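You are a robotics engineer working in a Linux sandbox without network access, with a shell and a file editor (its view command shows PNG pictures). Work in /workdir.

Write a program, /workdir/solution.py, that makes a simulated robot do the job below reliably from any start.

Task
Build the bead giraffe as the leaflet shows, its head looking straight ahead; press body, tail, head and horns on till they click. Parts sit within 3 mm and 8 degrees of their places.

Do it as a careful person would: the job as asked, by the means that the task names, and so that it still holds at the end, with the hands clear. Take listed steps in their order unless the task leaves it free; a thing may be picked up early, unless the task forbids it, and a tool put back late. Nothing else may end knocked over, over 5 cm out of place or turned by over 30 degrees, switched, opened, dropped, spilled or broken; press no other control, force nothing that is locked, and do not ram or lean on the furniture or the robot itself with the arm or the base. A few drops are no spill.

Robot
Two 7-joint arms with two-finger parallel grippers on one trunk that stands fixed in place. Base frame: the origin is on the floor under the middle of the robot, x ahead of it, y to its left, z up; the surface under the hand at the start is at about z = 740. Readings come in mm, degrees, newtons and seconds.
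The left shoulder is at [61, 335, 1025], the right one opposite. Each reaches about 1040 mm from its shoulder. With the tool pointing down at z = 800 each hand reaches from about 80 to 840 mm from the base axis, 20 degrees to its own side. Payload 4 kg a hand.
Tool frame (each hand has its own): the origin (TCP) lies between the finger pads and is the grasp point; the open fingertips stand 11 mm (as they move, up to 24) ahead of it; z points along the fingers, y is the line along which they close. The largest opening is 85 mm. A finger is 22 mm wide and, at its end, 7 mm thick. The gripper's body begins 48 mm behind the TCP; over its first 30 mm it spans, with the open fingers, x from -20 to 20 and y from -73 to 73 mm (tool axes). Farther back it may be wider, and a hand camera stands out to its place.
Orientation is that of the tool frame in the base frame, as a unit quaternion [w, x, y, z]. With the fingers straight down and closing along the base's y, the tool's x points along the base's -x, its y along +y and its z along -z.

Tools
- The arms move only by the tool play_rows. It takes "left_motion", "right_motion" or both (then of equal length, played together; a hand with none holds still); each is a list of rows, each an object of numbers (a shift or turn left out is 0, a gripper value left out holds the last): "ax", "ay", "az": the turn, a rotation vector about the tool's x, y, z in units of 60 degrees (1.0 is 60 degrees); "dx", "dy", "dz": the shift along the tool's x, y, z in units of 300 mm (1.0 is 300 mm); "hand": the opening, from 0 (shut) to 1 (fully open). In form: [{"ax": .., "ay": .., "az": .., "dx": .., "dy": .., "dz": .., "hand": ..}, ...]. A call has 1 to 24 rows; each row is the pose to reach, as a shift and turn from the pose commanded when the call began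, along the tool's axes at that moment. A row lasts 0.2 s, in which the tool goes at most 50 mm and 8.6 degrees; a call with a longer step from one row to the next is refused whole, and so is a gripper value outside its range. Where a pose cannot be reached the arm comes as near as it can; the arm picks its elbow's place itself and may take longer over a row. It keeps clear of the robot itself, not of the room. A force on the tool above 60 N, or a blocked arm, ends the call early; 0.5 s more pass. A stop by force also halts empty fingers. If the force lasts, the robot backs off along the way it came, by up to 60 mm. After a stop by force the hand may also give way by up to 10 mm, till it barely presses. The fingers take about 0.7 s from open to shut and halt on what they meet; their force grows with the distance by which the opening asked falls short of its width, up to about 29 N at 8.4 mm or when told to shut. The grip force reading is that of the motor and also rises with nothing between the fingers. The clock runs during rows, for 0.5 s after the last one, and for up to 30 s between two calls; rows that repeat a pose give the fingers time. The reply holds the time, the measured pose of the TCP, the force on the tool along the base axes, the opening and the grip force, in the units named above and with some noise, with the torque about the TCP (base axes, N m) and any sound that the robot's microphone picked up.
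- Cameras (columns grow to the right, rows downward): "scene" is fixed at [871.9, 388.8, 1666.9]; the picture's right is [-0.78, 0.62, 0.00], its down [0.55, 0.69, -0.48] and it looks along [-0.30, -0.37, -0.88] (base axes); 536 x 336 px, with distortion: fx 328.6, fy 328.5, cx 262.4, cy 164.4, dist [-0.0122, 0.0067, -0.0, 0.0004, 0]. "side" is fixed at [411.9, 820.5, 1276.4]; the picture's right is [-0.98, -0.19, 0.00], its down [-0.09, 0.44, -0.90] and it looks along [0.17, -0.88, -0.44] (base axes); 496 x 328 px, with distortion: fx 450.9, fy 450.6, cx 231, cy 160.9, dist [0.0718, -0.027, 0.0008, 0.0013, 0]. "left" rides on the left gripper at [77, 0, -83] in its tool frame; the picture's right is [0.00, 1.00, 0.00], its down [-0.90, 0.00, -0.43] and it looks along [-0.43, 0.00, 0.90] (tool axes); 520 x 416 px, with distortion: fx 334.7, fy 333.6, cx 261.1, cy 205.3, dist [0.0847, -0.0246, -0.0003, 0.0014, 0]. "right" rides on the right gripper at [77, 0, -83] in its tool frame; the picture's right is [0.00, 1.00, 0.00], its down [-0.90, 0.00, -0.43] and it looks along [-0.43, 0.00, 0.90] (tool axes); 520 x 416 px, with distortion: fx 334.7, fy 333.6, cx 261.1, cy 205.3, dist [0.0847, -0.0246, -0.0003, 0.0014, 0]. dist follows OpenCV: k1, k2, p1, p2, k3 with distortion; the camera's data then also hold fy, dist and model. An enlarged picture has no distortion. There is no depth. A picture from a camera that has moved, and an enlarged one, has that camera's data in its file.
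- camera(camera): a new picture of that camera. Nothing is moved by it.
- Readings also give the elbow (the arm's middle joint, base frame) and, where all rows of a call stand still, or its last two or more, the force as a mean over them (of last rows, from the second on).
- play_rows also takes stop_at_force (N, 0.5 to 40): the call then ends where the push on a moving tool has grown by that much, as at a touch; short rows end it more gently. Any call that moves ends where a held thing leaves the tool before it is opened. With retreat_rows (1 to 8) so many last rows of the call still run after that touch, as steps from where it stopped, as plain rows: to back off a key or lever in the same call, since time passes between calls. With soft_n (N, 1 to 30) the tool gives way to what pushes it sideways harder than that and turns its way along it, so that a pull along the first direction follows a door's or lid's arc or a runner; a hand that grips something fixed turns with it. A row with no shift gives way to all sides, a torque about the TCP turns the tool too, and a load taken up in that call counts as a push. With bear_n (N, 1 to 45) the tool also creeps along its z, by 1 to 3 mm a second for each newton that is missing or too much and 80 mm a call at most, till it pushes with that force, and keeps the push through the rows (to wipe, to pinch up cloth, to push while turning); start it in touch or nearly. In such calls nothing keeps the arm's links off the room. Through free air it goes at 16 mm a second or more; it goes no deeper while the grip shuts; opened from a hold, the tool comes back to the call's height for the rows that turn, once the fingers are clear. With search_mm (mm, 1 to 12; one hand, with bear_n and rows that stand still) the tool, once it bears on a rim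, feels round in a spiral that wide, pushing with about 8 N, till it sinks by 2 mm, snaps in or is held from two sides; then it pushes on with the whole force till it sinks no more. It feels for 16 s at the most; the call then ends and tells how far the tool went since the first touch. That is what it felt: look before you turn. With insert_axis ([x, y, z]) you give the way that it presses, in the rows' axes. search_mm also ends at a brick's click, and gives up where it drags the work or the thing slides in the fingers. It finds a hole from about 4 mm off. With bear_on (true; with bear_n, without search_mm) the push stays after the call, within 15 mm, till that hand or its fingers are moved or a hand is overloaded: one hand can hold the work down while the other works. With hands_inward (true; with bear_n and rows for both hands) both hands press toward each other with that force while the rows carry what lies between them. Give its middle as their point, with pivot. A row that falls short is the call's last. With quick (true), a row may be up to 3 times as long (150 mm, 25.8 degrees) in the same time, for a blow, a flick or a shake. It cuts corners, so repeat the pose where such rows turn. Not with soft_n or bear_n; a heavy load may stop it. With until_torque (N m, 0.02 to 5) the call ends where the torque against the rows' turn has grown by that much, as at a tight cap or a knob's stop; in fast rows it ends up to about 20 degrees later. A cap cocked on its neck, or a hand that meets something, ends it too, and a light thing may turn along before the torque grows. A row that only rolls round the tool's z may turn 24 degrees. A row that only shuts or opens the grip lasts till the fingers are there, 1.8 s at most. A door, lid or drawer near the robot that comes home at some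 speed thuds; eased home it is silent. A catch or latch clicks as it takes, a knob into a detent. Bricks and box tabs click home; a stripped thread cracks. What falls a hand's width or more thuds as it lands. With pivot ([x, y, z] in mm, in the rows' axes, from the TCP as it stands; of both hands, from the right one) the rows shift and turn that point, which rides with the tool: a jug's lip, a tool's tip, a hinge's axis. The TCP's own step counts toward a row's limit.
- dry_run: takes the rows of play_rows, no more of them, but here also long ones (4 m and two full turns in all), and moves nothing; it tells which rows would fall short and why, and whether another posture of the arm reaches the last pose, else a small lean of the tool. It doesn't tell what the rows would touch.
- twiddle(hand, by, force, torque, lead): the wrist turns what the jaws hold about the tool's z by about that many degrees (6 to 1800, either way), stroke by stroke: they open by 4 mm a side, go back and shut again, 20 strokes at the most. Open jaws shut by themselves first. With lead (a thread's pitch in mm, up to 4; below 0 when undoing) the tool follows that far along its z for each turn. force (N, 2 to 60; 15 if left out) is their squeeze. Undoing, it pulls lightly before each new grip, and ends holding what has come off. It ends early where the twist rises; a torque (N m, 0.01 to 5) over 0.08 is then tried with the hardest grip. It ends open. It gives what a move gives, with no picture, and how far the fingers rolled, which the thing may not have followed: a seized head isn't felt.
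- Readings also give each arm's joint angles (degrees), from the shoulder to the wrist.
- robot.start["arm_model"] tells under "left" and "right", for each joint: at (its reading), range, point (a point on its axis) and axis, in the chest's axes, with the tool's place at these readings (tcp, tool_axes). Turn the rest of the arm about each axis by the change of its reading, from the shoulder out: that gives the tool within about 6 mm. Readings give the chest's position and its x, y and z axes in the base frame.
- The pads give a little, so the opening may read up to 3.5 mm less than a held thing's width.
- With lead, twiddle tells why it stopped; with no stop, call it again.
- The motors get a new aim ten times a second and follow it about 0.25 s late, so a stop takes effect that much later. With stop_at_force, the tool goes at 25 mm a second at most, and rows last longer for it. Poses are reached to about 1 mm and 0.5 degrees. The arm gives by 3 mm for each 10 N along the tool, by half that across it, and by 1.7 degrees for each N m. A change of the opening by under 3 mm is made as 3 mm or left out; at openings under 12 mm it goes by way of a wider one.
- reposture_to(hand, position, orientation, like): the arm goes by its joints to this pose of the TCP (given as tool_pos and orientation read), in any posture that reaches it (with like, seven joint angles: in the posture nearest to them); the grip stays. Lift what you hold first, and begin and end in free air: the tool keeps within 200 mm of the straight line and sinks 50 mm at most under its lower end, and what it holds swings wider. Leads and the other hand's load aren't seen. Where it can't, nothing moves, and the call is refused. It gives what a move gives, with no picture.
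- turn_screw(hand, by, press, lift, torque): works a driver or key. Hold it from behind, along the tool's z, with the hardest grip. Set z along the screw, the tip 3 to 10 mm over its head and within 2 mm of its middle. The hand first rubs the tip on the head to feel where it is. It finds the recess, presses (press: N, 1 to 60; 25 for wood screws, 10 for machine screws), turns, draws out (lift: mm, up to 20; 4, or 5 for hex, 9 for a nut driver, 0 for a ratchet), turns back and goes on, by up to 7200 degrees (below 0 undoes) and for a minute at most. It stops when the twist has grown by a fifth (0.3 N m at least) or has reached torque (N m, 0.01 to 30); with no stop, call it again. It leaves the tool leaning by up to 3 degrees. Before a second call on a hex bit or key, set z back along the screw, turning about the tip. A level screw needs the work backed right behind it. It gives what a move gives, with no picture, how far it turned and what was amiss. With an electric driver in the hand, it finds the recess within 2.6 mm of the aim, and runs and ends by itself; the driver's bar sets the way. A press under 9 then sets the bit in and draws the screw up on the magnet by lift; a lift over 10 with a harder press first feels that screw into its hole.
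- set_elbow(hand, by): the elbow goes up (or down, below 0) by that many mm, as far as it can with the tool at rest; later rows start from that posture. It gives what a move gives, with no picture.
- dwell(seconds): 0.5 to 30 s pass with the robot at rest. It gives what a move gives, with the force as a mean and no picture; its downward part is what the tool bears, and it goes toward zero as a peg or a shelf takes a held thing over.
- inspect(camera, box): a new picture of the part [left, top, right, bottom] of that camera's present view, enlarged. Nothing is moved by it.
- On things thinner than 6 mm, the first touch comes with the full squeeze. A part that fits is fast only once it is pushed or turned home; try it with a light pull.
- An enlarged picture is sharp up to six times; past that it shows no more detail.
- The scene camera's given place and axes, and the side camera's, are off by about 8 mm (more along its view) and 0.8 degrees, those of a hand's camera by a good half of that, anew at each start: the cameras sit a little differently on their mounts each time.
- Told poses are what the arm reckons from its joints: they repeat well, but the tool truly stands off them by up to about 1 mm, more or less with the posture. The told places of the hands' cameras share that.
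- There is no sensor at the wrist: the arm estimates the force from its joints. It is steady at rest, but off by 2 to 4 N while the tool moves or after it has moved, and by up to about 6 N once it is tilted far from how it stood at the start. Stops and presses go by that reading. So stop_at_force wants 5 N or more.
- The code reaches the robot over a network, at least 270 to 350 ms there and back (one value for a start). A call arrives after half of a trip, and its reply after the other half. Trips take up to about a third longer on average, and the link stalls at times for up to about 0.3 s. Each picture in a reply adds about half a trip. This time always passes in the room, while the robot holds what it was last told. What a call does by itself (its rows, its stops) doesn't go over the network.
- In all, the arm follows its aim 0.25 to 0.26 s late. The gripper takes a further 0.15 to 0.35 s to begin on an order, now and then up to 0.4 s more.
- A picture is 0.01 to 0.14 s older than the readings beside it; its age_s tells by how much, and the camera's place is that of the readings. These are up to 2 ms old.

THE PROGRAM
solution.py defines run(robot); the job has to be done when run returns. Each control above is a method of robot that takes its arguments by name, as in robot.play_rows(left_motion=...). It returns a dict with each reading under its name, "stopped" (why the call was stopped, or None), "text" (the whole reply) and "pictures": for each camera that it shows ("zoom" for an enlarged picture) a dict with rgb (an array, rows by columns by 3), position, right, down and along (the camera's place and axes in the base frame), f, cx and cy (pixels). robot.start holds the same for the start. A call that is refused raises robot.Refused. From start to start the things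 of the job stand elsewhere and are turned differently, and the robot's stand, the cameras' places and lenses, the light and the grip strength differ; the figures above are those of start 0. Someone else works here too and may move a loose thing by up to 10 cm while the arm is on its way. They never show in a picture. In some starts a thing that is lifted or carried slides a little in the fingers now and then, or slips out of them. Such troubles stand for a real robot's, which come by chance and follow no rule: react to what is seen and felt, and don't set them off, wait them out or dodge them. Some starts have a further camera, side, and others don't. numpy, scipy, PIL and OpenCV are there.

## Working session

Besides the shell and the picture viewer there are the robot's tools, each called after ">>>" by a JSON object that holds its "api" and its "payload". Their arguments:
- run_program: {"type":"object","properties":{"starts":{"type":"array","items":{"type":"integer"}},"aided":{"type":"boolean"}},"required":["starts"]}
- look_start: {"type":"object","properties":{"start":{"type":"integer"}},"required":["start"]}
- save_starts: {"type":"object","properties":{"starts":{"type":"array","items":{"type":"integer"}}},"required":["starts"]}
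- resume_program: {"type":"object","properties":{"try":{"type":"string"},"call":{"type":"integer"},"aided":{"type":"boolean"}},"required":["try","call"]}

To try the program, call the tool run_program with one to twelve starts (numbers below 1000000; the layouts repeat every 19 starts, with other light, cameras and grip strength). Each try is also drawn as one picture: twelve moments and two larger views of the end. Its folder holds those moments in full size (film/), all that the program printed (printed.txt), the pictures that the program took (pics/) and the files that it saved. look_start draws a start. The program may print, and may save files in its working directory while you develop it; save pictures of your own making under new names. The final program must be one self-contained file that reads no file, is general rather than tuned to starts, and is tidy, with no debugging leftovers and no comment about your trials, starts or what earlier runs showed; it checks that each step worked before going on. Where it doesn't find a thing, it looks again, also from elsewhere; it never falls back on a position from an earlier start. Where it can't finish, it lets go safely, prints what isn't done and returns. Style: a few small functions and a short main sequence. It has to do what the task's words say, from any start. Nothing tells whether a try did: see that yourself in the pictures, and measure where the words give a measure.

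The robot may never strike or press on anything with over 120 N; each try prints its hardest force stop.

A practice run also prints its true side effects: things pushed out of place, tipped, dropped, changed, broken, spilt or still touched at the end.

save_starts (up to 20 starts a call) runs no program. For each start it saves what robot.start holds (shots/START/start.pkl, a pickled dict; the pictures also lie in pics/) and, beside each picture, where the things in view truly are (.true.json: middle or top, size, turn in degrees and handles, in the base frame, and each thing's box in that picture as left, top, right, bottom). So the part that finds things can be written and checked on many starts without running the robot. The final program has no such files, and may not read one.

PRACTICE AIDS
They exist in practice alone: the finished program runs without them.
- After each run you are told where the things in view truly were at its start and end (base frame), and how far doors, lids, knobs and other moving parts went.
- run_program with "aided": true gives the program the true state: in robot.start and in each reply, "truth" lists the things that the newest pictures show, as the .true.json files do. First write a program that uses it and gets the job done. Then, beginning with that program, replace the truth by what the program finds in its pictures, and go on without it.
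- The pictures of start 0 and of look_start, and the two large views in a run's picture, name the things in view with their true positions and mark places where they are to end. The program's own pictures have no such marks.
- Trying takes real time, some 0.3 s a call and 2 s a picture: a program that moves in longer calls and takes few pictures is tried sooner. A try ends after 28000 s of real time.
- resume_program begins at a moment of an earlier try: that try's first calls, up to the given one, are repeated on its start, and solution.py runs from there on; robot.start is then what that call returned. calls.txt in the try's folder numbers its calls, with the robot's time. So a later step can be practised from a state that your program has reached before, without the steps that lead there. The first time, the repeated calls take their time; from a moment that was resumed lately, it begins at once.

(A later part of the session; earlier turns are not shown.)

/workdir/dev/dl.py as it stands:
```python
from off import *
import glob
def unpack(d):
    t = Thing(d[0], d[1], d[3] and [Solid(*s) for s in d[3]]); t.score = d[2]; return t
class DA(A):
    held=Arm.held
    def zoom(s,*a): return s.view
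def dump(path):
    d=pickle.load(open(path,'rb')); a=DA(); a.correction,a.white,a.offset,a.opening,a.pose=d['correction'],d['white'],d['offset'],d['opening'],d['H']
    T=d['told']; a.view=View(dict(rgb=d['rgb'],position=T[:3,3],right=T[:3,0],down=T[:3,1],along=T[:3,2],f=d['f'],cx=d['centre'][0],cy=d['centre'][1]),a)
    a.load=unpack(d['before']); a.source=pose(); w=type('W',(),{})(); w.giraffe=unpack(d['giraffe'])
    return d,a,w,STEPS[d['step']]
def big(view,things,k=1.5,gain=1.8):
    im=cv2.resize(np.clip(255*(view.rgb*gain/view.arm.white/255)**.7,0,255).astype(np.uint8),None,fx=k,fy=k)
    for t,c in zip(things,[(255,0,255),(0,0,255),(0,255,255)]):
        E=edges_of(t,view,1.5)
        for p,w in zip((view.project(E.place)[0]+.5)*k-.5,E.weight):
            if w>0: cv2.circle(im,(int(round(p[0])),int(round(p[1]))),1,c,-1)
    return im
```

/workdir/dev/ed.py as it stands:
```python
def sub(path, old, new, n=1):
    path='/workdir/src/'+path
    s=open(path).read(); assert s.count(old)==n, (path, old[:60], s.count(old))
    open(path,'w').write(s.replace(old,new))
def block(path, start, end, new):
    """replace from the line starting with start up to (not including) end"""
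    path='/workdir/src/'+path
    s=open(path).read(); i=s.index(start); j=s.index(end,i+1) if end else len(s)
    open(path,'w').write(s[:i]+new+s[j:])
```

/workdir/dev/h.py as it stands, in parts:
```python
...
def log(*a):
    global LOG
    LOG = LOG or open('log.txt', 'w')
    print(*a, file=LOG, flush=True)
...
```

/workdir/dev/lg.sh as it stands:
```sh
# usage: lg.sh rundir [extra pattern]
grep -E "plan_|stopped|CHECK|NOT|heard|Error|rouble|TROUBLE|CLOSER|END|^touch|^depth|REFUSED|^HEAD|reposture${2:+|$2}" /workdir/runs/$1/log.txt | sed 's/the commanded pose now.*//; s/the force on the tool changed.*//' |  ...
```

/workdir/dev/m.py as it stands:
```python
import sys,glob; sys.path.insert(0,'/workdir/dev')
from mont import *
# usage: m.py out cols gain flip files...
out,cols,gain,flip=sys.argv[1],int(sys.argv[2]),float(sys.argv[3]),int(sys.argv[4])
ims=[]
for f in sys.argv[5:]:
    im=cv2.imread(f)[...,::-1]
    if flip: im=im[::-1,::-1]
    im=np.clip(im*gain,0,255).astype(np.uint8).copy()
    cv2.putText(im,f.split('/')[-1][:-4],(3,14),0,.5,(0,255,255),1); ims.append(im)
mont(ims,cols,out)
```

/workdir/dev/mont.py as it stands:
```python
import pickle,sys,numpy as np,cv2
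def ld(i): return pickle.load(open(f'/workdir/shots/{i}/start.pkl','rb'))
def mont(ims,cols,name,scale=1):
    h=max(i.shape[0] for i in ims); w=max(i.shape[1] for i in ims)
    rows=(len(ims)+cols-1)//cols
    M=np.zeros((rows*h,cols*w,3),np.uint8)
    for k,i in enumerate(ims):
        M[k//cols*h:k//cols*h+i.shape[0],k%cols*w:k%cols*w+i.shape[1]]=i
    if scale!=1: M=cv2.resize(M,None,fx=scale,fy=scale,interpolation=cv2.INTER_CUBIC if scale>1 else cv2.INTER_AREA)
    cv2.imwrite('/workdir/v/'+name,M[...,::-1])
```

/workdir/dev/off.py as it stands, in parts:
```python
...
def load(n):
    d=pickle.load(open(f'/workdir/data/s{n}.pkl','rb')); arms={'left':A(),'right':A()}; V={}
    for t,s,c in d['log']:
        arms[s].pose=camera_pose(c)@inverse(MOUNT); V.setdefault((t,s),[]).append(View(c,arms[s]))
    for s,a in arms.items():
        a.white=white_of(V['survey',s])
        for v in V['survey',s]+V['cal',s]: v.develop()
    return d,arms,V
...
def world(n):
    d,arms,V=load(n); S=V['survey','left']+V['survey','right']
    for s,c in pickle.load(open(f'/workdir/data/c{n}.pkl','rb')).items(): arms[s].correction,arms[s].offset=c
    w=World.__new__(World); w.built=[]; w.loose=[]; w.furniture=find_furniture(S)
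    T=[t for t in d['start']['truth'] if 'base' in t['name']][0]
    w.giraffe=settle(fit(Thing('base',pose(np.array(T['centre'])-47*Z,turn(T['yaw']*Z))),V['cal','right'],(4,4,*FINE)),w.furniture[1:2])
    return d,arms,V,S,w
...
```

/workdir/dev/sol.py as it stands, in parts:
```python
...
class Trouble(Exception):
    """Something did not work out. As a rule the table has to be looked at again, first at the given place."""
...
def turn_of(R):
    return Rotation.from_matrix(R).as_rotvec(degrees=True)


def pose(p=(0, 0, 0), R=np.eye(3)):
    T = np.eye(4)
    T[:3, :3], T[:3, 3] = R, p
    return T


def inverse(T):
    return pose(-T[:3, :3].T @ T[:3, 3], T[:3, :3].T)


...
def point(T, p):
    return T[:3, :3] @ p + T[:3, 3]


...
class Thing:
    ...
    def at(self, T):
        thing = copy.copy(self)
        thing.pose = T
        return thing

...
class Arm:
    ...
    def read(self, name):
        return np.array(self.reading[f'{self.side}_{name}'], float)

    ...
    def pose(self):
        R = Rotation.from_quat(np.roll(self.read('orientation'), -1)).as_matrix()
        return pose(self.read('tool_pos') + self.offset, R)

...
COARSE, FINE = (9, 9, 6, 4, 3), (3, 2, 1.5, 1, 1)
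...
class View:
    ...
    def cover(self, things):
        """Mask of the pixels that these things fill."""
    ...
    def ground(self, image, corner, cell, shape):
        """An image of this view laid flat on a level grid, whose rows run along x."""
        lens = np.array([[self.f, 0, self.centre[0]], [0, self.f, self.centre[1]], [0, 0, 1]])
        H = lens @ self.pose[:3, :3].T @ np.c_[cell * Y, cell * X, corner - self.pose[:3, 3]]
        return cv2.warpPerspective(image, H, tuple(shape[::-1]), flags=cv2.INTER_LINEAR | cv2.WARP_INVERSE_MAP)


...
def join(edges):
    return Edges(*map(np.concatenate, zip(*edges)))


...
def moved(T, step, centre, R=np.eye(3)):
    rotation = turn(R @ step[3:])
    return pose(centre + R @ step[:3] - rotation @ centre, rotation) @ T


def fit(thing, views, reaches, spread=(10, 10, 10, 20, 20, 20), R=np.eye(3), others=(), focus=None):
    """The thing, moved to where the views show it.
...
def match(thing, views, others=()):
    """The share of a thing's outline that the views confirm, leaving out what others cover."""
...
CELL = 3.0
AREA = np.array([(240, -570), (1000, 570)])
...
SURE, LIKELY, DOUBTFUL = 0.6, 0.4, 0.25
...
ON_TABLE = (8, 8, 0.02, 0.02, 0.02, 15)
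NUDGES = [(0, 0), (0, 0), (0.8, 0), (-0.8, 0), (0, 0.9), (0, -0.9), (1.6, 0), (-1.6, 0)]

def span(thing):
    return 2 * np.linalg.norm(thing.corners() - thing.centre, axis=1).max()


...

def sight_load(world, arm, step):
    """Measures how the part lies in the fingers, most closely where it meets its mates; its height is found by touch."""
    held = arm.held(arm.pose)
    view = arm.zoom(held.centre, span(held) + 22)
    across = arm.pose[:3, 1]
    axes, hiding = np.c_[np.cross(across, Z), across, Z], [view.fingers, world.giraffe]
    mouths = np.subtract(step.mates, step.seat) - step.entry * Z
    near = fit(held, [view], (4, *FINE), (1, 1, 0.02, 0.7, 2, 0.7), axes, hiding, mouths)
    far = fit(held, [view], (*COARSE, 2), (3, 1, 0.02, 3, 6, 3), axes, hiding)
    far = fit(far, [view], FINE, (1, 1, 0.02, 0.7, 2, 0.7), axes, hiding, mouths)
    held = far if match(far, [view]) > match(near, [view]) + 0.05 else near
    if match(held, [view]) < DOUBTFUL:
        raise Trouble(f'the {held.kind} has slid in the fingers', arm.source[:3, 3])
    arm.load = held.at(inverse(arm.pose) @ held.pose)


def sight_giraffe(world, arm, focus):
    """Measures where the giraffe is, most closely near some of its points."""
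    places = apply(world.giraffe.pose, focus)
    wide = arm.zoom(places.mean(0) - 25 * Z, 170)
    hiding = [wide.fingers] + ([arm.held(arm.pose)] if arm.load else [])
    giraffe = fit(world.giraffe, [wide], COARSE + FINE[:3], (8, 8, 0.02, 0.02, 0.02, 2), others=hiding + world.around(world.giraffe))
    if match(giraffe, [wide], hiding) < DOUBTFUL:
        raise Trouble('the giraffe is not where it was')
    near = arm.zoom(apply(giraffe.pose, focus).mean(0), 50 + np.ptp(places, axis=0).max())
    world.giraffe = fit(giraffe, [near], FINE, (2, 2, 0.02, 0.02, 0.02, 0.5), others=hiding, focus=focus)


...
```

```bash
cd /workdir && bash dev/lg.sh 028_start27 | tail -42 | cut -c1-170; grep -B14 "TROUBLE the horn slipped" runs/028_start27/log.txt | cut -c1-170
```

```text
794 t1513 shift>set_down>feel r 14 [ 479.8 -322.   767.9] F [-0.9 -0.6 -1.4] o 22.4 stopped in row 14 (right hand): 
  plan_mount cpu0 r c0.1 w24 tip[0.  0.  3.5] lean0/0 b35 yellow[ 480. -319.  748.] y90.2 t0.0 s0.83
depth yellow (0, 0) 10.7 10.7
CHECKPOINT 825 16 yellow
  plan_mount cpu0 r c0.0 w35 tip[-2.6  0.   7.1] lean10/10 b45 head[ 754.2 -258.3  760. ] y57.5 t0.0 s0.75
847 t1615 mount>engage>feel r 18 [ 587.9 -134.4 1001.3] F [-1.8 -0.7 -1.6] o 36.0 stopped in row 14 (right hand): 
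852 t1622 mount>engage>push r 3 [ 587.7 -134.7  990.6] F [-3.8 -1.9  6.8] o 36.0 heard: snap
depth head (0, 0) 1.1 11.8
CHECKPOINT 856 17 head
  plan_mount cpu0 r c1.3 w12 tip[-5.5  0.  21.1] lean4/80 b37 horn[ 726.5 -443.9  748.5] y-40.6 t75.9 s0.72
  plan_mount cpu0 r c2.9 w12 tip[-2.8  0.  15.5] lean10/80 b39 horn[ 497.2 -471.6  746.1] y-86.2 t89.9 s0.76
  plan_mount cpu0 l c1.5 w12 tip[-4.5  0.  22. ] lean0/90 b46 horn[380.   40.  747.6] y-150.0 t90.0 s0.72
  plan_mount cpu0 l c1.5 w12 tip[-4.5  0.  22. ] lean0/90 b46 horn[380.   40.  747.6] y-150.0 t90.0 s0.76
  plan_mount cpu1 r c2.6 w12 tip[-4.2  0.  14.5] lean6/70 b30 horn[ 726.5 -443.9  748.5] y-40.6 t75.9 s0.72
  plan_mount cpu1 r c4.7 w12 tip[-2.8  0.  15.5] lean10/80 b39 horn[ 497.2 -471.6  746.1] y-86.2 t89.9 s0.76
  plan_mount cpu1 l c1.8 w12 tip[-4.4  0.  15.2] lean10/80 b39 horn[380.   40.  747.6] y-150.0 t90.0 s0.72
  plan_mount cpu1 l c1.8 w12 tip[-4.4  0.  15.2] lean10/80 b39 horn[380.   40.  747.6] y-150.0 t90.0 s0.76
  plan_mount cpu0 r c1.3 w12 tip[-5.5  0.  21.1] lean4/80 b37 horn[ 726.5 -443.9  748.5] y-40.6 t75.9 s0.72
depth horn (0, 0) 7.2 7.2
891 t1706 build>press>feel r 20 [ 597.5 -125.7 1036. ] F [-0.3 -0.6 -0.3] o 0.0 stopped in row 19 (right hand): 
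touch [ 0.5 -0.1  1.3]
895 t1712 build>press>push r 3 [ 598.8 -125.7 1033.6] F [ 1.5  0.2 13. ] o 0.0 heard: snap
touch [ 1.8 -0.1 -1.1] [ 1.5  0.2 13. ]
CHECKPOINT 897 18 horn
  plan_mount cpu0 r c2.9 w12 tip[-2.8  0.  15.5] lean10/80 b39 horn[ 497.2 -471.6  746.1] y-86.2 t89.9 s0.76
910 t1746 engage>approach>travel r 20 [ 513.4 -360.3 1051.9] F [-1.9  0.  -2.1] o 0.0 heard: thud|stopped in row 6 (right hand): the held thing left the tool; the command
TROUBLE the horn slipped
CLOSER [ 513.5 -361.3 1051.9] 260 out ['block[ 619.9 -350.   755. ] y180.0 t2.2 s0.76'] in ['block[ 620.2 -350.2  754.9] y180.0 t2.3 s0.78']
927 reposture_to survey>use>park 
CHECKPOINT 1003 looked
TROUBLE no horn is in sight
CHECKPOINT 1081 looked
TROUBLE no horn is in sight
CHECKPOINT 1160 looked
TROUBLE no horn is in sight
CHECKPOINT 1239 looked
TROUBLE no horn is in sight
1243 reposture_to survey>use>park 
CHECKPOINT 1319 looked
TROUBLE no horn is in sight
CHECKPOINT 1319 18 horn
END real 2283 cpu 227 MB 253
CHECKPOINT 897 18 horn
  plan_mount cpu0 r c2.9 w12 tip[-2.8  0.  15.5] lean10/80 b39 horn[ 497.2 -471.6  746.1] y-86.2 t89.9 s0.76
898 t1718 pick>spread>grip r 3 [ 596.7 -125.3 1064.6] F [-2.3 -0.8 -0.6] o 28.8 
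900 t1723 mount>pick>travel r 20 [ 535.9 -313.4 1064.1] F [-2.4  0.8 -1.2] o 28.8 
901 t1728 mount>pick>travel r 20 [ 484.3 -471.2 1028. ] F [-0.8 -0.8 -1.2] o 28.8 
902 t1730 mount>pick>travel r 8 [ 483.1 -470.9  820.3] F [-0.7  0.8 -1.9] o 28.8 
903 inspect pick>zoom>zoom 
  fit pick horn[ 497.9 -471.3  746.1] y4.1 t89.9 s0.76 moved [0.7 0.3 0. ] [ 0.  -0.  -0.2] match 0.74
904 t1732 mount>pick>glide r 6 [ 489.8 -470.1  790.6] F [-1.5 -0.3 -2.4] o 28.8 
905 t1735 mount>pick>feel r 9 [ 494.2 -470.3  766.7] F [-1.8 -0.2  0.2] o 28.8 
906 t1737 mount>pick>grip r 3 [ 494.5 -470.5  766.6] F [-2.2  0.  -0.8] o 12.8 
907 t1739 mount>pick>glide r 7 [ 494.3 -470.2  791.8] F [-0.9 -0.4 -2.3] o 12.8 
909 t1745 engage>approach>travel r 20 [ 505.3 -409.6 1051.9] F [-2.9 -1.2 -1.7] o 12.8 
910 t1746 engage>approach>travel r 20 [ 513.4 -360.3 1051.9] F [-1.9  0.  -2.1] o 0.0 heard: thud|stopped in row 6 (right hand): the held thing left the tool; the command
TROUBLE the horn slipped
```

```bash
cd /workdir && r=runs/028_start21; sed -n '/^CHECKPOINT 713/,/^746 /p' $r/log.txt | cut -c1-160; ls $r/ov | tr '\n' ' ' | tail -c 400; python3 dev/m.py a.png 4 1 0 $r/ov/07[123]*.jpg $r/ov/08[56]*.jpg
```

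```text
CHECKPOINT 713 16 yellow
  plan_mount cpu0 r c0.0 w35 tip[-4.  0.  7.] lean0/0 b33 head[ 732.7 -242.2  760. ] y116.0 t0.0 s0.56
714 t1383 pick>spread>grip r 3 [ 582.6  -76.2 1024.8] F [-1.8  0.1 -3.3] o 52.7 
716 t1387 mount>pick>travel r 11 [ 734.8 -245.6  829.4] F [-1.3 -0.1 -1.9] o 52.7 
717 inspect pick>zoom>zoom 
  fit pick head[ 733.5 -243.1  760. ] y115.8 t0.0 s0.56 moved [ 0.7 -0.9 -0. ] [ 0.   0.  -0.2] match 0.67
718 t1389 mount>pick>glide r 6 [ 735.6 -246.6  799.4] F [-1.8  0.5 -0.4] o 52.7 
719 t1392 mount>pick>feel r 9 [ 735.4 -246.7  775.6] F [-0.8  1.2 -0.3] o 52.7 
720 t1394 mount>pick>grip r 3 [ 735.4 -246.7  775.8] F [-0.4  1.5 -0.1] o 36.0 
721 t1396 mount>pick>glide r 7 [ 735.3 -247.2  801. ] F [-2.1 -0.5 -4.4] o 36.0 
723 t1401 engage>approach>travel r 20 [ 672.6 -207.8 1037.6] F [ 0.  -1.1 -3. ] o 36.0 
724 t1406 engage>approach>travel r 20 [ 594.7 -101.4 1037.5] F [-1.  -1.  -2.3] o 36.0 
725 t1408 engage>approach>travel r 5 [ 583.4  -85.5 1037. ] F [-0.5 -1.  -1.5] o 36.0 
727 t1411 line_up>visit>travel r 7 [ 583.4    4.5 1051.8] F [-1.1 -1.1 -2.1] o 36.0 
728 inspect sight_load>zoom>zoom 
  fit sight_load head[ 583.4    0.7 1035.8] y-89.8 t0.8 s0.56 moved [ 0.  -0.8 -0.2] [ 0.7 -0.   0. ] match 0.68
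  fit sight_load head[ 583.4    0.3 1036. ] y-89.6 t1.1 s0.56 moved [-0.1 -1.2  0. ] [0.9 0.3 0.2] match 0.70
  fit sight_load head[ 583.4    0.3 1036. ] y-89.6 t0.9 s0.56 moved [0.  0.  0.1] [-0.2 -0.   0. ] match 0.70
LOAD head 728 mouth [-0.6 -0.  -0. ] turn [-0.  -0.7  0. ] m 0.68
730 t1414 line_up>visit>travel r 6 [ 582.8  -44.7 1024.2] F [-0.9  2.2 -2.2] o 36.0 
731 inspect sight_giraffe>zoom>zoom 
  fit sight_giraffe base[582.8 -42.9 756. ] y-89.8 t0.0 s0.00 moved [-0.2 -0.1  0. ] [-0.   0.  -0.1] match 0.68
732 inspect sight_giraffe>zoom>zoom 
  fit sight_giraffe base[582.9 -42.8 756. ] y-89.8 t0.0 s0.00 moved [0.  0.2 0. ] [0. 0. 0.] match 0.73
733 t1418 mount>engage>glide r 7 [ 583.7  -84.2 1022.5] F [-1.4  3.5 -2.3] o 36.0 
734 t1420 mount>engage>glide r 6 [ 582.7  -85.  1008.9] F [-1.7  0.6 -1.5] o 36.0 
735 t1423 mount>engage>feel r 18 [ 583.8  -84.4 1002.7] F [-1.6  0.3 -0.6] o 36.0 stopped in row 13 (right hand): the force on the tool changed by as much as wa
736 t1425 mount>engage>push r 3 [ 583.7  -84.4 1002.7] F [-2.2 -0.5  3.7] o 36.0 
737 t1426 mount>engage>push r 3 [ 583.7  -84.5 1002.7] F [-2.4 -1.2  7.9] o 36.0 
738 t1428 mount>engage>push r 3 [ 583.8  -84.4 1002.6] F [-3.  -1.9 12.3] o 36.0 
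739 t1429 mount>engage>push r 3 [ 583.5  -84.5 1002.6] F [-1.4 -1.4 16.5] o 36.0 
740 t1431 mount>engage>push r 3 [583.9 -86.4 993.6] F [-3.6 -2.2 11.2] o 36.0 
741 t1432 mount>engage>push r 3 [583.8 -86.1 993.4] F [-3.4 -4.1 14.8] o 36.0 
742 t1434 mount>engage>push r 3 [583.7 -85.3 990.4] F [-2.8 -5.6 14.6] o 36.0 
743 t1435 mount>engage>push r 3 [583.7 -84.7 987.9] F [-0.5 -3.6 15. ] o 36.0 
depth head (0, 0) -0.3 14.5
744 t1436 build>mount>glide r 2 [583.7 -84.7 988. ] F [-0.7  0.1 -0.6] o 36.0 
745 t1438 mount>let_go>grip r 3 [583.7 -84.6 988. ] F [-1.2  0.7 -0.9] o 46.5 heard: thud
746 t1440 build>mount>glide r 7 [ 582.5  -84.7 1027.5] F [-0.4  0.7 -3.8] o 46.5 
jpg 0560.jpg 0568.jpg 0574.jpg 0592.jpg 0601.jpg 0604.jpg 0605.jpg 0613.jpg 0618.jpg 0633.jpg 0642.jpg 0645.jpg 0646.jpg 0654.jpg 0659.jpg 0676.jpg 0692.jpg 0701.jpg 0704.jpg 0705.jpg 0713.jpg 0717.jpg 0728.jpg 0731.jpg 0732.jpg 0750.jpg 0751.jpg 0755.jpg 0758.jpg 0762.jpg 0765.jpg 0852.jpg 0862.jpg 0865.jpg 0866.jpg 0884.jpg 0967.jpg 1053.jpg 1147.jpg 1148.jpg 1152.jpg 1155.jpg 1159.jpg 1162.jpg 
```

View /workdir/v/a.png

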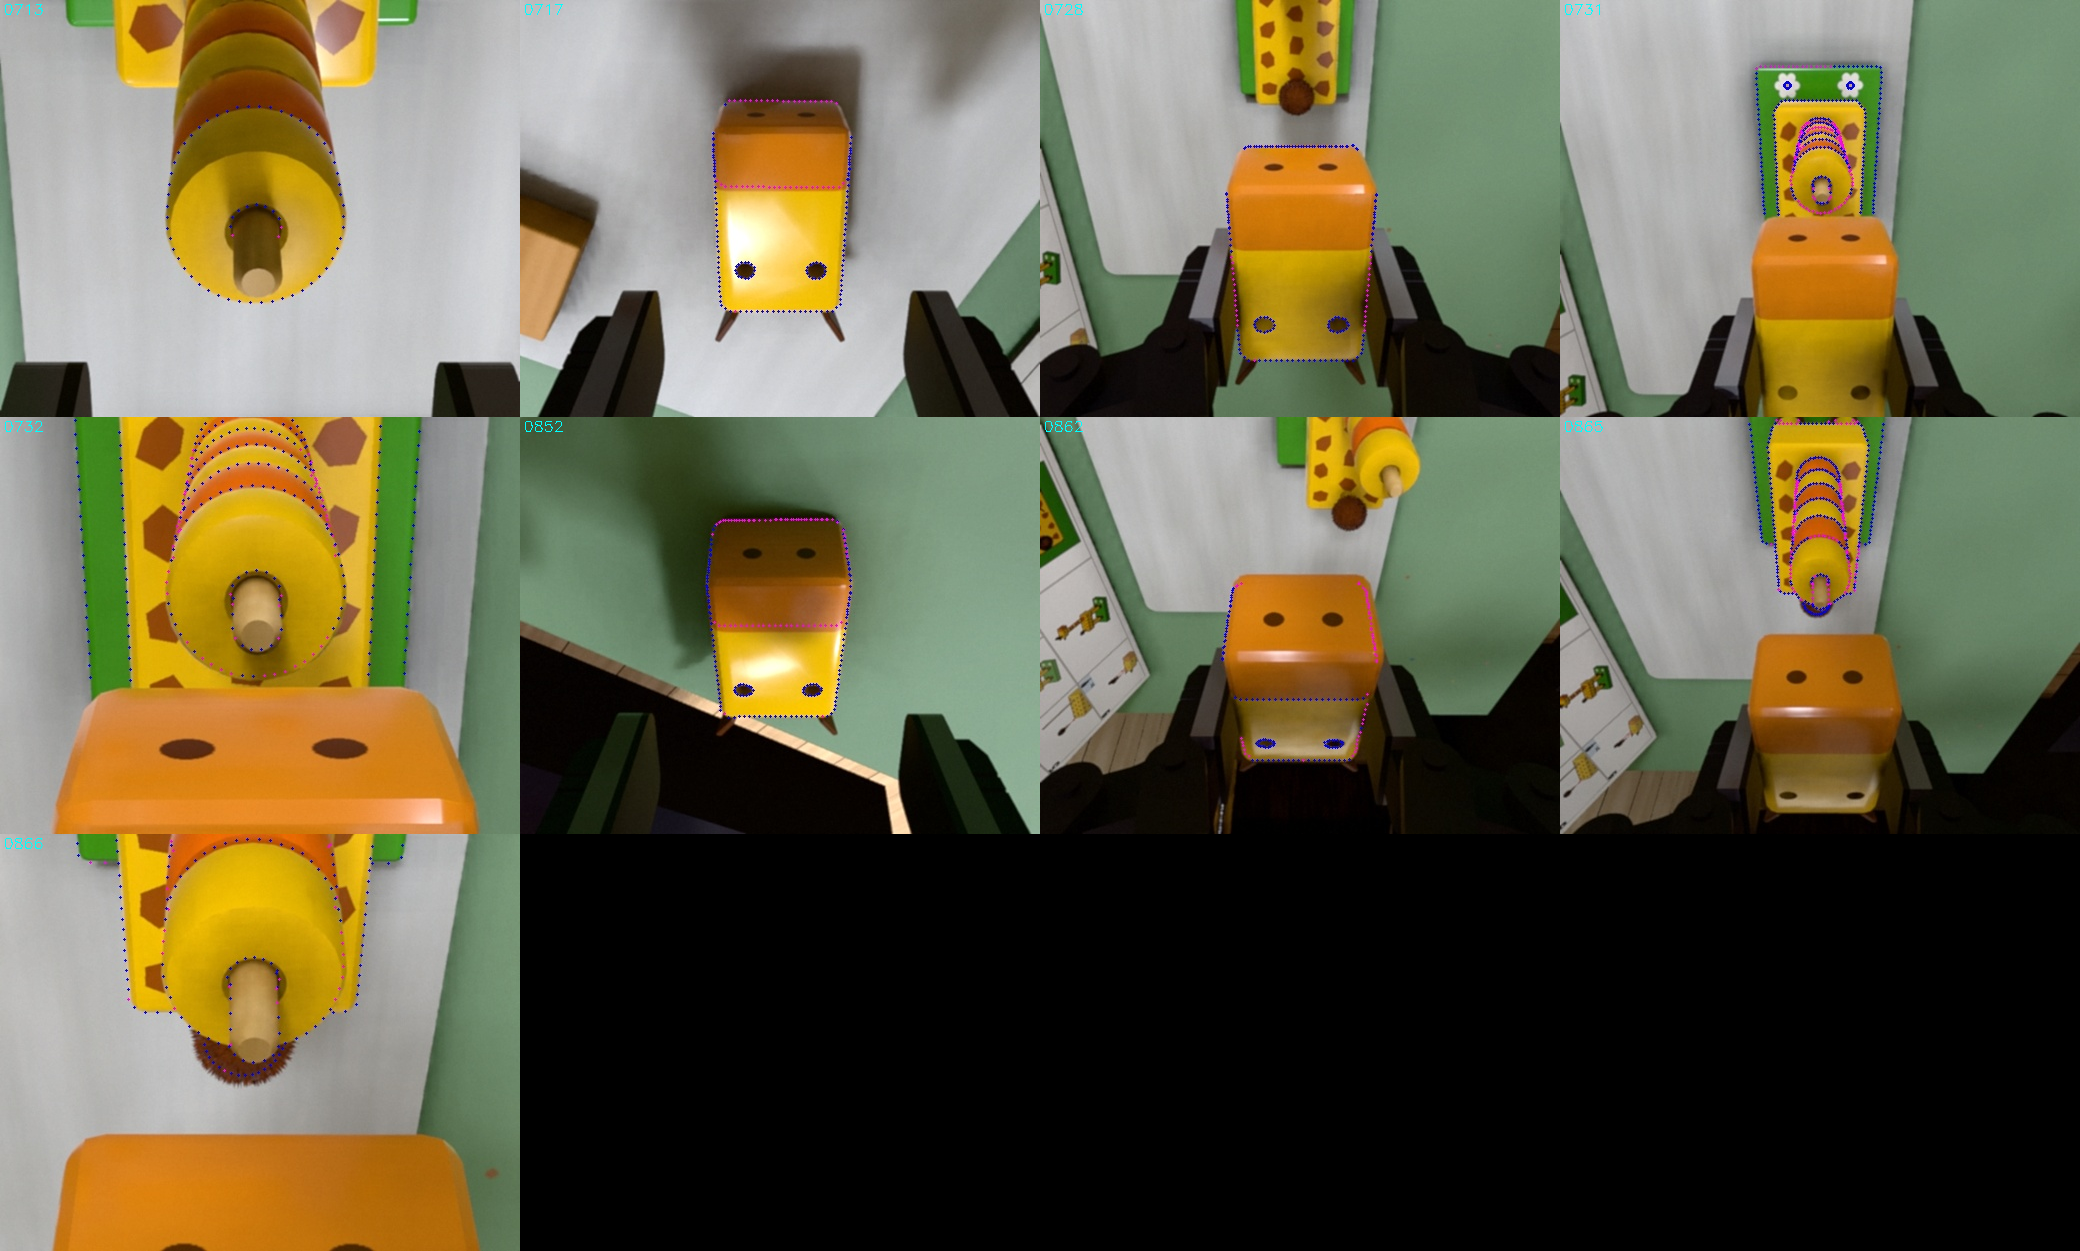

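```bash
cd /workdir && cat > dev/hd.py <<'EOF'
import sys,glob,re
import numpy as np
np.set_printoptions(precision=1,suppress=True,linewidth=220)
for f in sorted(sum((glob.glob(f'/workdir/runs/{p}*/log.txt') for p in sys.argv[1:]),[])):
    L=open(f).read().split('\n')
    for i,l in enumerate(L):
        if l.startswith('depth head'):
            j=i-1
            while 'engage>feel' not in L[j]: j-=1
            k=j
            while 'fit sight_giraffe' not in L[k]: k-=1
            g=np.array([float(x) for x in re.findall(r'-?\d+\.\d*',L[k])[:4]]); R=np.array([[np.cos(np.radians(g[3])),-np.sin(np.radians(g[3]))],[np.sin(np.radians(g[3])),np.cos(np.radians(g[3]))]])
            while 'plan_mount' not in L[k]: k-=1
            V=np.array([[float(x) for x in re.findall(r'-?\d+\.\d*',x)[:6]] for x in L[j-2:i]])
            print(f.split('/')[-2],re.search(r' [lr] c.*b\d+',L[k]).group(0),l[10:],'snap' if 'snap' in ''.join(L[j:i]) else 'NO')
            print('    ',' '.join('(%.1f %.1f|%.1f %.0fN)'%(*((v[:2]-V[2,:2])@R),V[2,2]-v[2],v[5]-V[1,5]) for v in V))
EOF
python3 dev/hd.py 023 024 025 028
```

```text
023_start2  r c0.0 w35 tip[-4.  0.  7.] lean0/0 b33  (0, 0) 2.7 11.5 snap
     (0.7 0.1|-23.3 1N) (0.3 -0.7|-7.5 0N) (0.0 0.0|0.0 3N) (0.1 -0.0|0.1 6N) (-0.2 -0.6|2.7 7N) (-0.1 -0.2|3.2 12N) (0.1 -0.5|4.0 13N) (0.1 0.1|4.8 18N) (0.1 -0.0|8.8 16N)
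025_start20  r c0.1 w35 tip[-6.7 -0.   7.5] lean20/20 b51  (0, 0) 5.4 10.8 snap
     (-1.0 0.3|-24.9 2N) (-0.8 -0.0|-10.3 0N) (0.0 0.0|0.0 2N) (-0.1 -0.0|0.5 7N) (-0.1 0.1|2.0 10N) (-0.1 0.1|5.4 10N)
025_start22  r c0.0 w35 tip[-2.6  0.   7.1] lean10/10 b45  (0, 0) -4.7 -4.7 NO
     (-0.3 0.1|-15.2 -2N) (-0.2 -0.1|-0.1 0N) (0.0 0.0|0.0 -0N)
025_start22  r c0.0 w35 tip[-2.6  0.   7.1] lean10/10 b45  (0, 0) 3.4 10.0 snap
     (0.3 -0.1|-23.1 -1N) (-0.2 0.2|-8.2 0N) (0.0 0.0|0.0 -5N) (0.1 -0.3|0.1 0N) (0.3 -0.3|0.8 4N) (0.6 -0.3|1.4 9N) (0.3 -0.3|2.7 14N) (0.4 -0.1|6.6 11N)
025_start23  l c0.0 w35 tip[-5.4 -0.   7.1] lean10/10 b42  (0, 0) 6.0 12.1 snap
     (-0.2 0.2|-25.1 -1N) (-0.3 -0.3|-11.0 0N) (0.0 0.0|0.0 5N) (0.1 -0.6|0.7 9N) (-0.2 -0.3|1.5 14N) (-0.4 0.0|6.1 10N)
025_start25  r c3.1 w35 tip[-6.9 -0.  11.6] lean40/40 b70  (0, 0) 0.9 11.5 snap
     (-0.4 -0.2|-20.3 2N) (-0.6 0.3|-5.7 0N) (0.0 0.0|0.0 -1N) (-0.2 0.6|1.1 3N) (0.3 0.1|3.8 4N) (0.4 -0.3|4.9 7N) (0.4 0.3|5.7 11N) (0.3 0.2|6.8 14N) (0.1 0.1|10.6 13N)
025_start26  r c0.3 w35 tip[-6.7 -0.   7.5] lean20/20 b52  (0, 0) 5.6 11.4 snap
     (-0.7 -0.5|-26.1 1N) (-0.9 -0.6|-10.8 0N) (0.0 0.0|0.0 4N) (-0.2 -0.2|0.8 7N) (-0.2 -0.0|1.8 10N) (-0.4 -0.3|5.8 10N)
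025_start30  l c0.6 w35 tip[-6.7 -0.   7.5] lean20/20 b52  (0, 0) 2.5 11.3 snap
     (-0.7 -0.5|-22.0 0N) (-0.5 -0.1|-7.6 0N) (0.0 0.0|0.0 2N) (-0.1 -0.0|0.2 6N) (0.2 -0.3|3.2 7N) (0.1 -0.3|3.9 10N) (0.3 -0.3|4.7 14N) (0.2 -0.5|8.8 12N)
028_start19  r c0.0 w35 tip[-4.  0.  7.] lean0/0 b36  (0, 0) 6.0 11.7 snap
     (-0.7 -0.0|-25.9 -2N) (-0.4 0.4|-12.6 0N) (0.0 0.0|0.0 4N) (-0.2 -0.1|1.4 7N) (0.0 0.0|4.5 7N) (-0.1 -0.0|5.7 10N)
028_start21  r c0.0 w35 tip[-4.  0.  7.] lean0/0 b33  (0, 0) -0.3 14.5 NO
     (-0.2 -0.1|-19.8 -1N) (0.6 -1.1|-6.2 0N) (0.0 0.0|0.0 1N) (-0.0 -0.1|0.0 5N) (0.1 -0.1|0.0 9N) (0.0 0.0|0.1 14N) (0.1 -0.3|0.1 18N) (2.0 0.1|9.1 13N) (1.7 -0.0|9.3 16N) (0.9 -0.1|12.3 16N) (0.3 -0.1|14.8 16N)
028_start21  r c0.1 w35 tip[-6.7 -0.   7.5] lean20/20 b52  (0, 0) 0.3 16.8 NO
     (-0.7 -0.3|-20.3 -0N) (-0.1 -0.1|-7.2 0N) (0.0 0.0|0.0 1N) (0.0 0.1|0.0 5N) (0.0 0.1|0.1 9N) (0.1 -0.0|0.2 13N) (0.1 0.1|0.4 19N) (0.4 0.2|1.0 22N) (1.5 0.3|8.2 17N) (1.3 0.5|8.8 20N) (-0.4 0.1|16.5 14N)
028_start24  r c0.0 w35 tip[-4.  0.  7.] lean0/0 b33  (0, 0) 3.1 11.6 snap
     (-0.1 -0.1|-23.4 -1N) (-0.3 0.2|-10.9 0N) (0.0 0.0|0.0 2N) (-0.0 0.1|0.0 6N) (-0.6 -0.6|2.5 6N) (-0.5 -0.4|2.9 10N) (-0.3 -0.2|4.0 13N) (-0.4 -0.0|4.9 17N) (-0.4 -0.2|8.5 15N)
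028_start27  r c0.0 w35 tip[-2.6  0.   7.1] lean10/10 b45  (0, 0) 1.1 11.8 snap
     (-0.3 -0.7|-20.7 -0N) (-0.3 0.0|-8.0 0N) (0.0 0.0|0.0 1N) (0.2 -0.3|2.5 2N) (0.3 -0.3|4.9 4N) (0.3 -0.6|6.1 6N) (0.2 -0.2|8.3 8N) (0.3 -0.2|10.7 10N)
028_start28  r c0.0 w35 tip[-5.4 -0.   7.1] lean10/10 b43  (0, 0) 5.5 11.3 snap
     (-0.8 0.2|-24.9 0N) (-1.0 0.4|-12.2 0N) (0.0 0.0|0.0 -0N) (-0.0 -0.1|0.4 4N) (-0.1 -0.2|1.0 7N) (-0.3 -0.3|4.3 7N) (-0.3 -0.4|5.8 10N)
028_start29  r c0.1 w35 tip[-1.3  0.   7.5] lean20/20 b54  (0, 0) 4.0 11.8 snap
     (-0.4 0.1|-24.3 1N) (-0.7 -0.1|-11.7 0N) (0.0 0.0|0.0 2N) (-0.1 -0.4|1.1 3N) (-0.1 -0.2|2.0 5N) (-0.2 -0.0|2.7 9N) (-0.3 -0.1|3.9 12N) (-0.2 -0.2|7.8 12N)
```

```bash
cd /workdir && r=runs/028_start27; ls $r $r/film; ls $r/pics | grep png | tail -130 | head -60 | tr '\n' ' '; sed -n '/TROUBLE the horn slipped/,/^CHECKPOINT 1003/p' $r/log.txt | grep -v -E "travel|inspect" | cut -c1-150
```

```text
runs/028_start27:
calls.txt
cp1003.pkl
cp1081.pkl
cp1160.pkl
cp1239.pkl
cp1319.pkl
cp154.pkl
cp180.pkl
cp235.pkl
cp277.pkl
cp321.pkl
cp348.pkl
cp377.pkl
cp419.pkl
cp463.pkl
cp572.pkl
cp649.pkl
cp675.pkl
cp701.pkl
cp726.pkl
cp753.pkl
cp780.pkl
cp825.pkl
cp856.pkl
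cp897.pkl
dump
film
film.png
log.txt
ov
pics
printed.txt
solution.py

runs/028_start27/film:
00_0s.png
01_53s.png
02_117s.png
03_216s.png
04_341s.png
05_524s.png
06_799s.png
07_986s.png
08_1216s.png
09_1500s.png
10_1948s.png
11_2376s.png
231_zoom.png 234_zoom.png 237_zoom.png 240_zoom.png 249_zoom.png 259_zoom.png 262_zoom.png 263_zoom.png 272_zoom.png 276_zoom.png 295_zoom.png 305_zoom.png 308_zoom.png 309_zoom.png 318_zoom.png 325_zoom.png 343_zoom.png 352_zoom.png 355_zoom.png 356_zoom.png 365_zoom.png 371_zoom.png 381_zoom.png 384_zoom.png 385_zoom.png 393_zoom.png 400_zoom.png 411_zoom.png 414_zoom.png 415_zoom.png 424_zoom.png 432_zoom.png 444_zoom.png 447_zoom.png 448_zoom.png 455_zoom.png 458_zoom.png 459_zoom.png 468_zoom.png 474_zoom.png 492_zoom.png 502_zoom.png 505_zoom.png 506_zoom.png 514_zoom.png 519_zoom.png 530_zoom.png 533_zoom.png 536_zoom.png 539_zoom.png 544_zoom.png 555_zoom.png 558_zoom.png 561_zoom.png 564_zoom.png 568_zoom.png 586_zoom.png 597_zoom.png 600_zoom.png 601_zoom.png TROUBLE the horn slipped
911 t1748 recover>empty_hands>grip r 3 [ 513.2 -360.8 1051.8] F [-1.5 -0.3 -1.7] o 0.0 
CLOSER [ 513.5 -361.3 1051.9] 260 out ['block[ 619.9 -350.   755. ] y180.0 t2.2 s0.76'] in ['block[ 620.2 -350.2  754.9] y180.0 t2.3 s0.78']
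927 reposture_to survey>use>park 
giraffe base[586.2 -95.4 756. ] y-88.6 t0.0 s0.54 missing {'horn': 1}
    block[ 619.9 -350.2  754.8] y180.0 t2.1 s0.79
left [-0.1  1.  -0. ] [3.  4.  5.1] [ 0.2 -0.2 -0.2]
right [ 0.1 -1.   0. ] [-0.7  2.1 10. ] [-0.2 -0.2 -0.3]
CHECKPOINT 1003 looked
```

View /workdir/runs/028_start27/film.png

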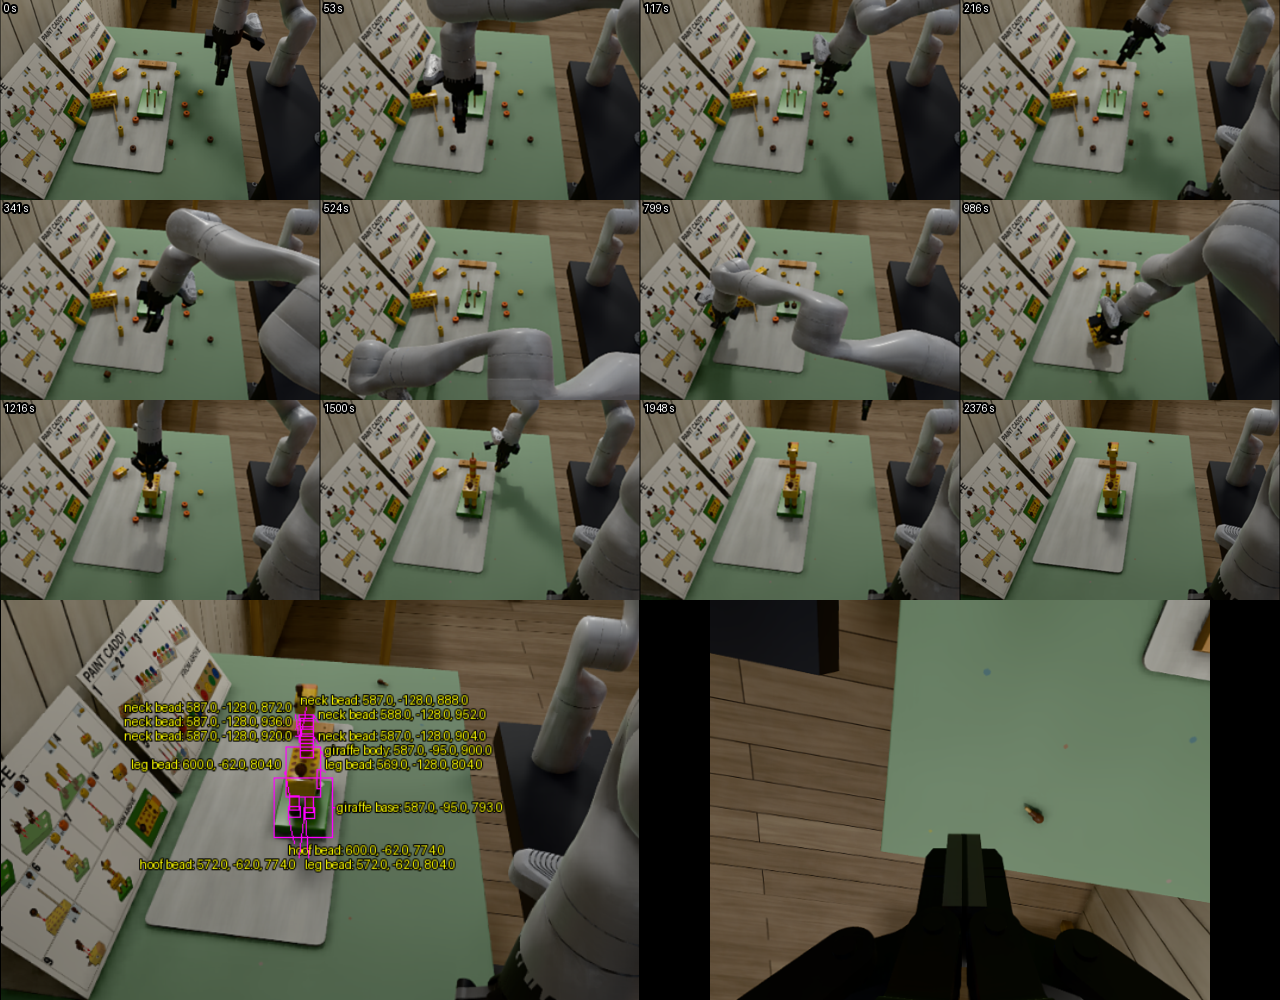

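```bash
cd /workdir/dev && cat > o18.py <<'EOF'
from off import *
import sol
sol.AREA=np.array([(100,-900),(1100,900)])
ims=[]
for n in (0,3,8,11,13,17):
    d,arms,V=load(n); S=V['survey','left']+V['survey','right']
    shape=((sol.AREA[1]-sol.AREA[0])/CELL).astype(int); tot=np.zeros((*shape,4),np.float32)
    for v in S:
        free=1-v.cover([v.fingers]); tot+=v.ground(np.dstack([v.rgb*free[...,None],free*255]).astype(np.uint8),np.r_[sol.AREA[0],740],CELL,shape)
    im=np.clip(tot[...,:3]/np.maximum(tot[...,3:],1)*255*1.3,0,255).astype(np.uint8); cnt=tot[...,3]/255
    im[cnt<2.5]//=2
    for y in range(-900,900,100): im[:6,int((y+900)/CELL)]=255
    for x in range(100,1100,100): im[int((x-100)/CELL),:6]=255
    cv2.rectangle(im,(int(330/CELL),int(140/CELL)),(int(1470/CELL),int(900/CELL)),(255,0,0),1)
    ims.append(im)
mont(ims,3,'a.png')
EOF
python3 o18.py
```

```text
(no output)
```

View /workdir/v/a.png

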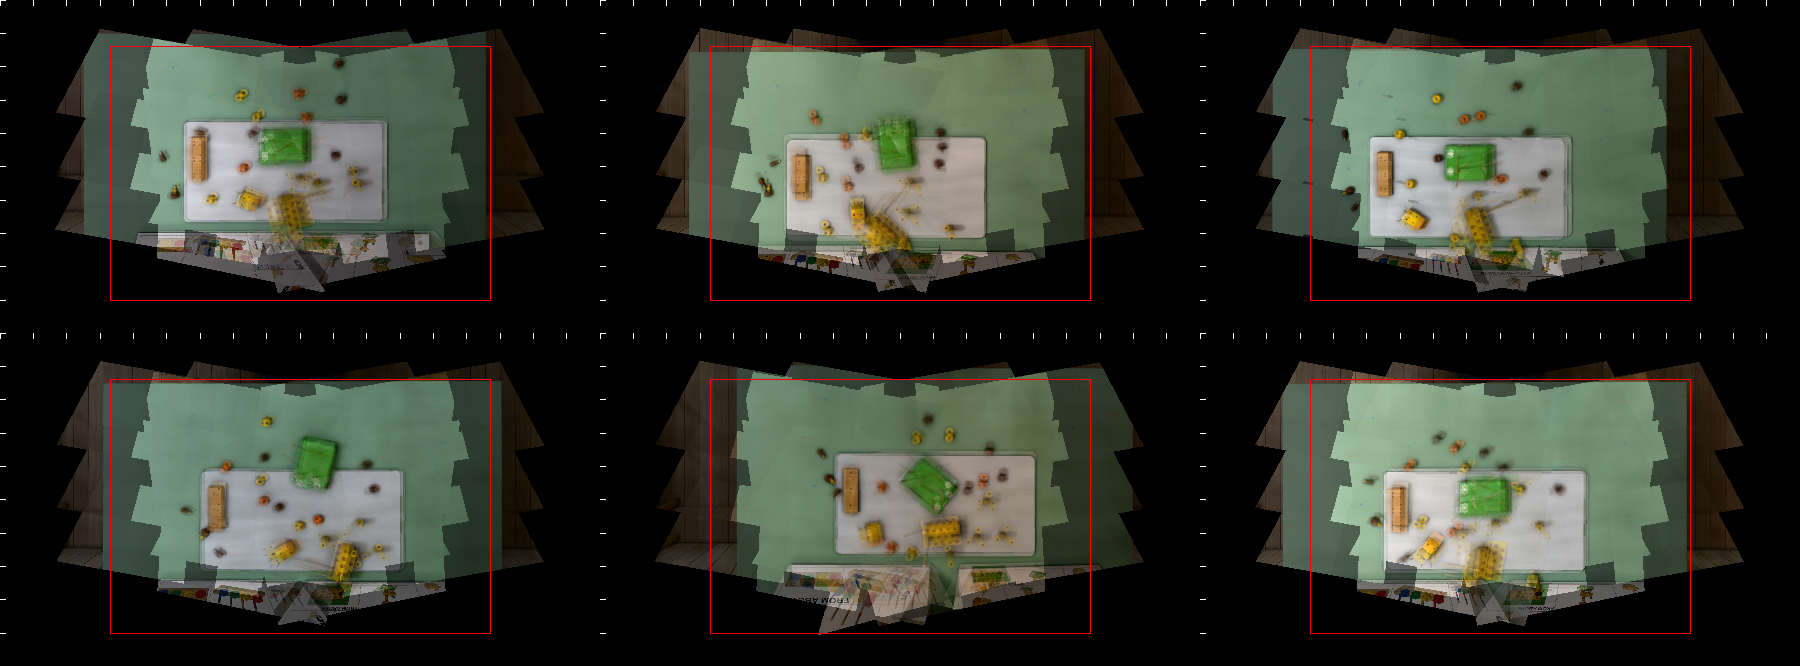

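```bash
cd /workdir/dev && python3 - <<'EOF'
from ed import *
P='80_skills.py'
block(P,'def sight_load(','def sight_giraffe(','''def sight_load(world, arm, step):
    """Measures how the part lies in the fingers, most closely where it meets its mates; its height is found by touch."""
    def fitted(slide, twist, reaches, focus=None):
        start = held.at(moved(held.pose, np.r_[slide, 0, 0, 0, twist, 0], held.centre, axes))
        part = fit(start, [view], reaches, (1, 1, 0.02, 0.7, 2, 0.7), axes, [view.fingers, world.giraffe], focus)
        part.score = match(part, [view]) - 0.04 * (slide or twist or 0 != 0) - abs(slide) / 200 - abs(twist) / 500
        return part

    held = arm.held(arm.pose)
    view = arm.zoom(held.centre, span(held) + 22)
    axes = np.c_[np.cross(arm.pose[:3, 1], Z), arm.pose[:3, 1], Z]
    still = fitted(0, 0, (4, *FINE))
    slid = max((fitted(slide, twist, FINE[:3]) for slide in np.arange(-7.5, 8, 2.5) for twist in TWISTS), key=lambda part: part.score)
    held = slid if slid.score > still.score + 0.05 else still
    held = fitted(0, 0, FINE, np.subtract(step.mates, step.seat) - step.entry * Z)
    if held.score < DOUBTFUL:
        raise Trouble(f'the {held.kind} has slid in the fingers', arm.source[:3, 3])
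    arm.load = held.at(inverse(arm.pose) @ held.pose)


''')
sub(P," - 0.04 * (slide or twist or 0 != 0)","")
sub(P,"NUDGES = [(0, 0), (0, 0), (0.8, 0), (-0.8, 0), (0, 0.9), (0, -0.9), (1.6, 0), (-1.6, 0)]",
"NUDGES = [(0, 0), (0, 0), (0.8, 0), (-0.8, 0), (0, 0.9), (0, -0.9), (0.9, 0.9), (-0.9, -0.9), (0.9, -0.9), (-0.9, 0.9), (1.7, 0), (-1.7, 0)]\nTWISTS = (0, 7, -7, 15, -15, 25, -25, 36, -36)")
EOF
python3 build.py; cat > o19.py <<'EOF'
from dl import *
import sol
R={}; ims=[]
for f in sorted(glob.glob(f'/workdir/runs/{sys.argv[1]}*/dump/*.pkl')):
    d,a,w,step=dump(f); H=a.pose; b=a.held(H); ax=np.c_[np.cross(H[:3,1],Z),H[:3,1],Z]; t0=time.process_time()
    mouth=(np.subtract(step.mates,step.seat)-step.entry*Z).mean(0); old=unpack(d['after']); old=old.at(H@old.pose)
    try: sight_load(w,a,step); n=a.held(H)
    except Trouble as e: n=b; print(e)
    dm=(point(n.pose,mouth)-point(old.pose,mouth))@ax; rot=turn_of(n.pose[:3,:3]@b.pose[:3,:3].T)@ax
    if d['truth'] and b.kind!='body' and d['truth'][1] in (0,180):
        tm=point(b.pose,mouth)*(1,1,0); tm=b.centre+d['truth'][0]-b.bulk.middle[2]*Z
        R.setdefault(b.kind,[]).append(np.r_[(tm-point(n.pose,mouth))@ax,(tm-point(old.pose,mouth))@ax])
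    if np.linalg.norm(dm)>.6 or abs(rot[1])>4:
        print(f[19:],b.kind,'vs old',dm,'rot',rot,'m %.2f %.2f'%(match(n,[a.view]),match(old,[a.view])),'t%.1f'%(time.process_time()-t0),d['truth'] and (d['truth'][0]@ax,d['truth'][1]))
        ims.append(big(a.view,[old,n],1))
for k,v in R.items(): print(k,len(v),np.median(v,0),np.std(v,0))
mont(ims[:12],4,'a.png')
EOF
time python3 o19.py 028
```

```text
1731 lines
tart19/dump/0416.pkl tail vs old [-5.81  0.26  0.91] rot [-0.01 15.13  0.01] m 0.70 0.69 t0.6 []
tart27/dump/0407.pkl leg vs old [3.64 0.1  0.  ] rot [ 0.11 -0.9   0.01] m 0.80 0.51 t0.6 (array([ 3.15, -0.04, -0.18]), 0)
tart27/dump/0543.pkl body vs old [0.84 0.23 0.  ] rot [ 0.12 -0.55 -0.04] m 0.58 0.55 t1.1 (array([ 2.01,  0.32, -0.41]), 0)
tart28/dump/0716.pkl horn vs old [-2.69  0.6   4.45] rot [-0.01 35.85  0.  ] m 0.68 0.28 t0.8 []
tart28/dump/0727.pkl horn vs old [0.03 0.12 0.17] rot [ 0.01 27.62  1.13] m 0.73 0.69 t0.7 []
tart29/dump/0537.pkl yellow vs old [ 0.81 -0.03 -0.03] rot [0.01 0.62 0.01] m 0.77 0.82 t0.6 (array([-0.66,  0.44, -0.4 ]), 1)
hoof 22 [-0.98  0.1   0.1  -0.95  0.08  0.1 ] [0.59 0.32 0.39 0.59 0.3  0.39]
leg 23 [-0.57  0.24 -0.1  -0.52  0.23 -0.1 ] [0.83 0.44 0.99 1.01 0.42 0.99]
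orange 15 [-0.55 -0.15  0.1  -0.53 -0.12  0.1 ] [0.46 0.34 0.33 0.48 0.33 0.33]
yellow 14 [-0.69  0.02 -0.15 -0.77  0.04 -0.15] [0.51 0.32 0.62 0.52 0.31 0.62]
real	1m27.027s
user	1m26.625s
sys	0m0.227s
```

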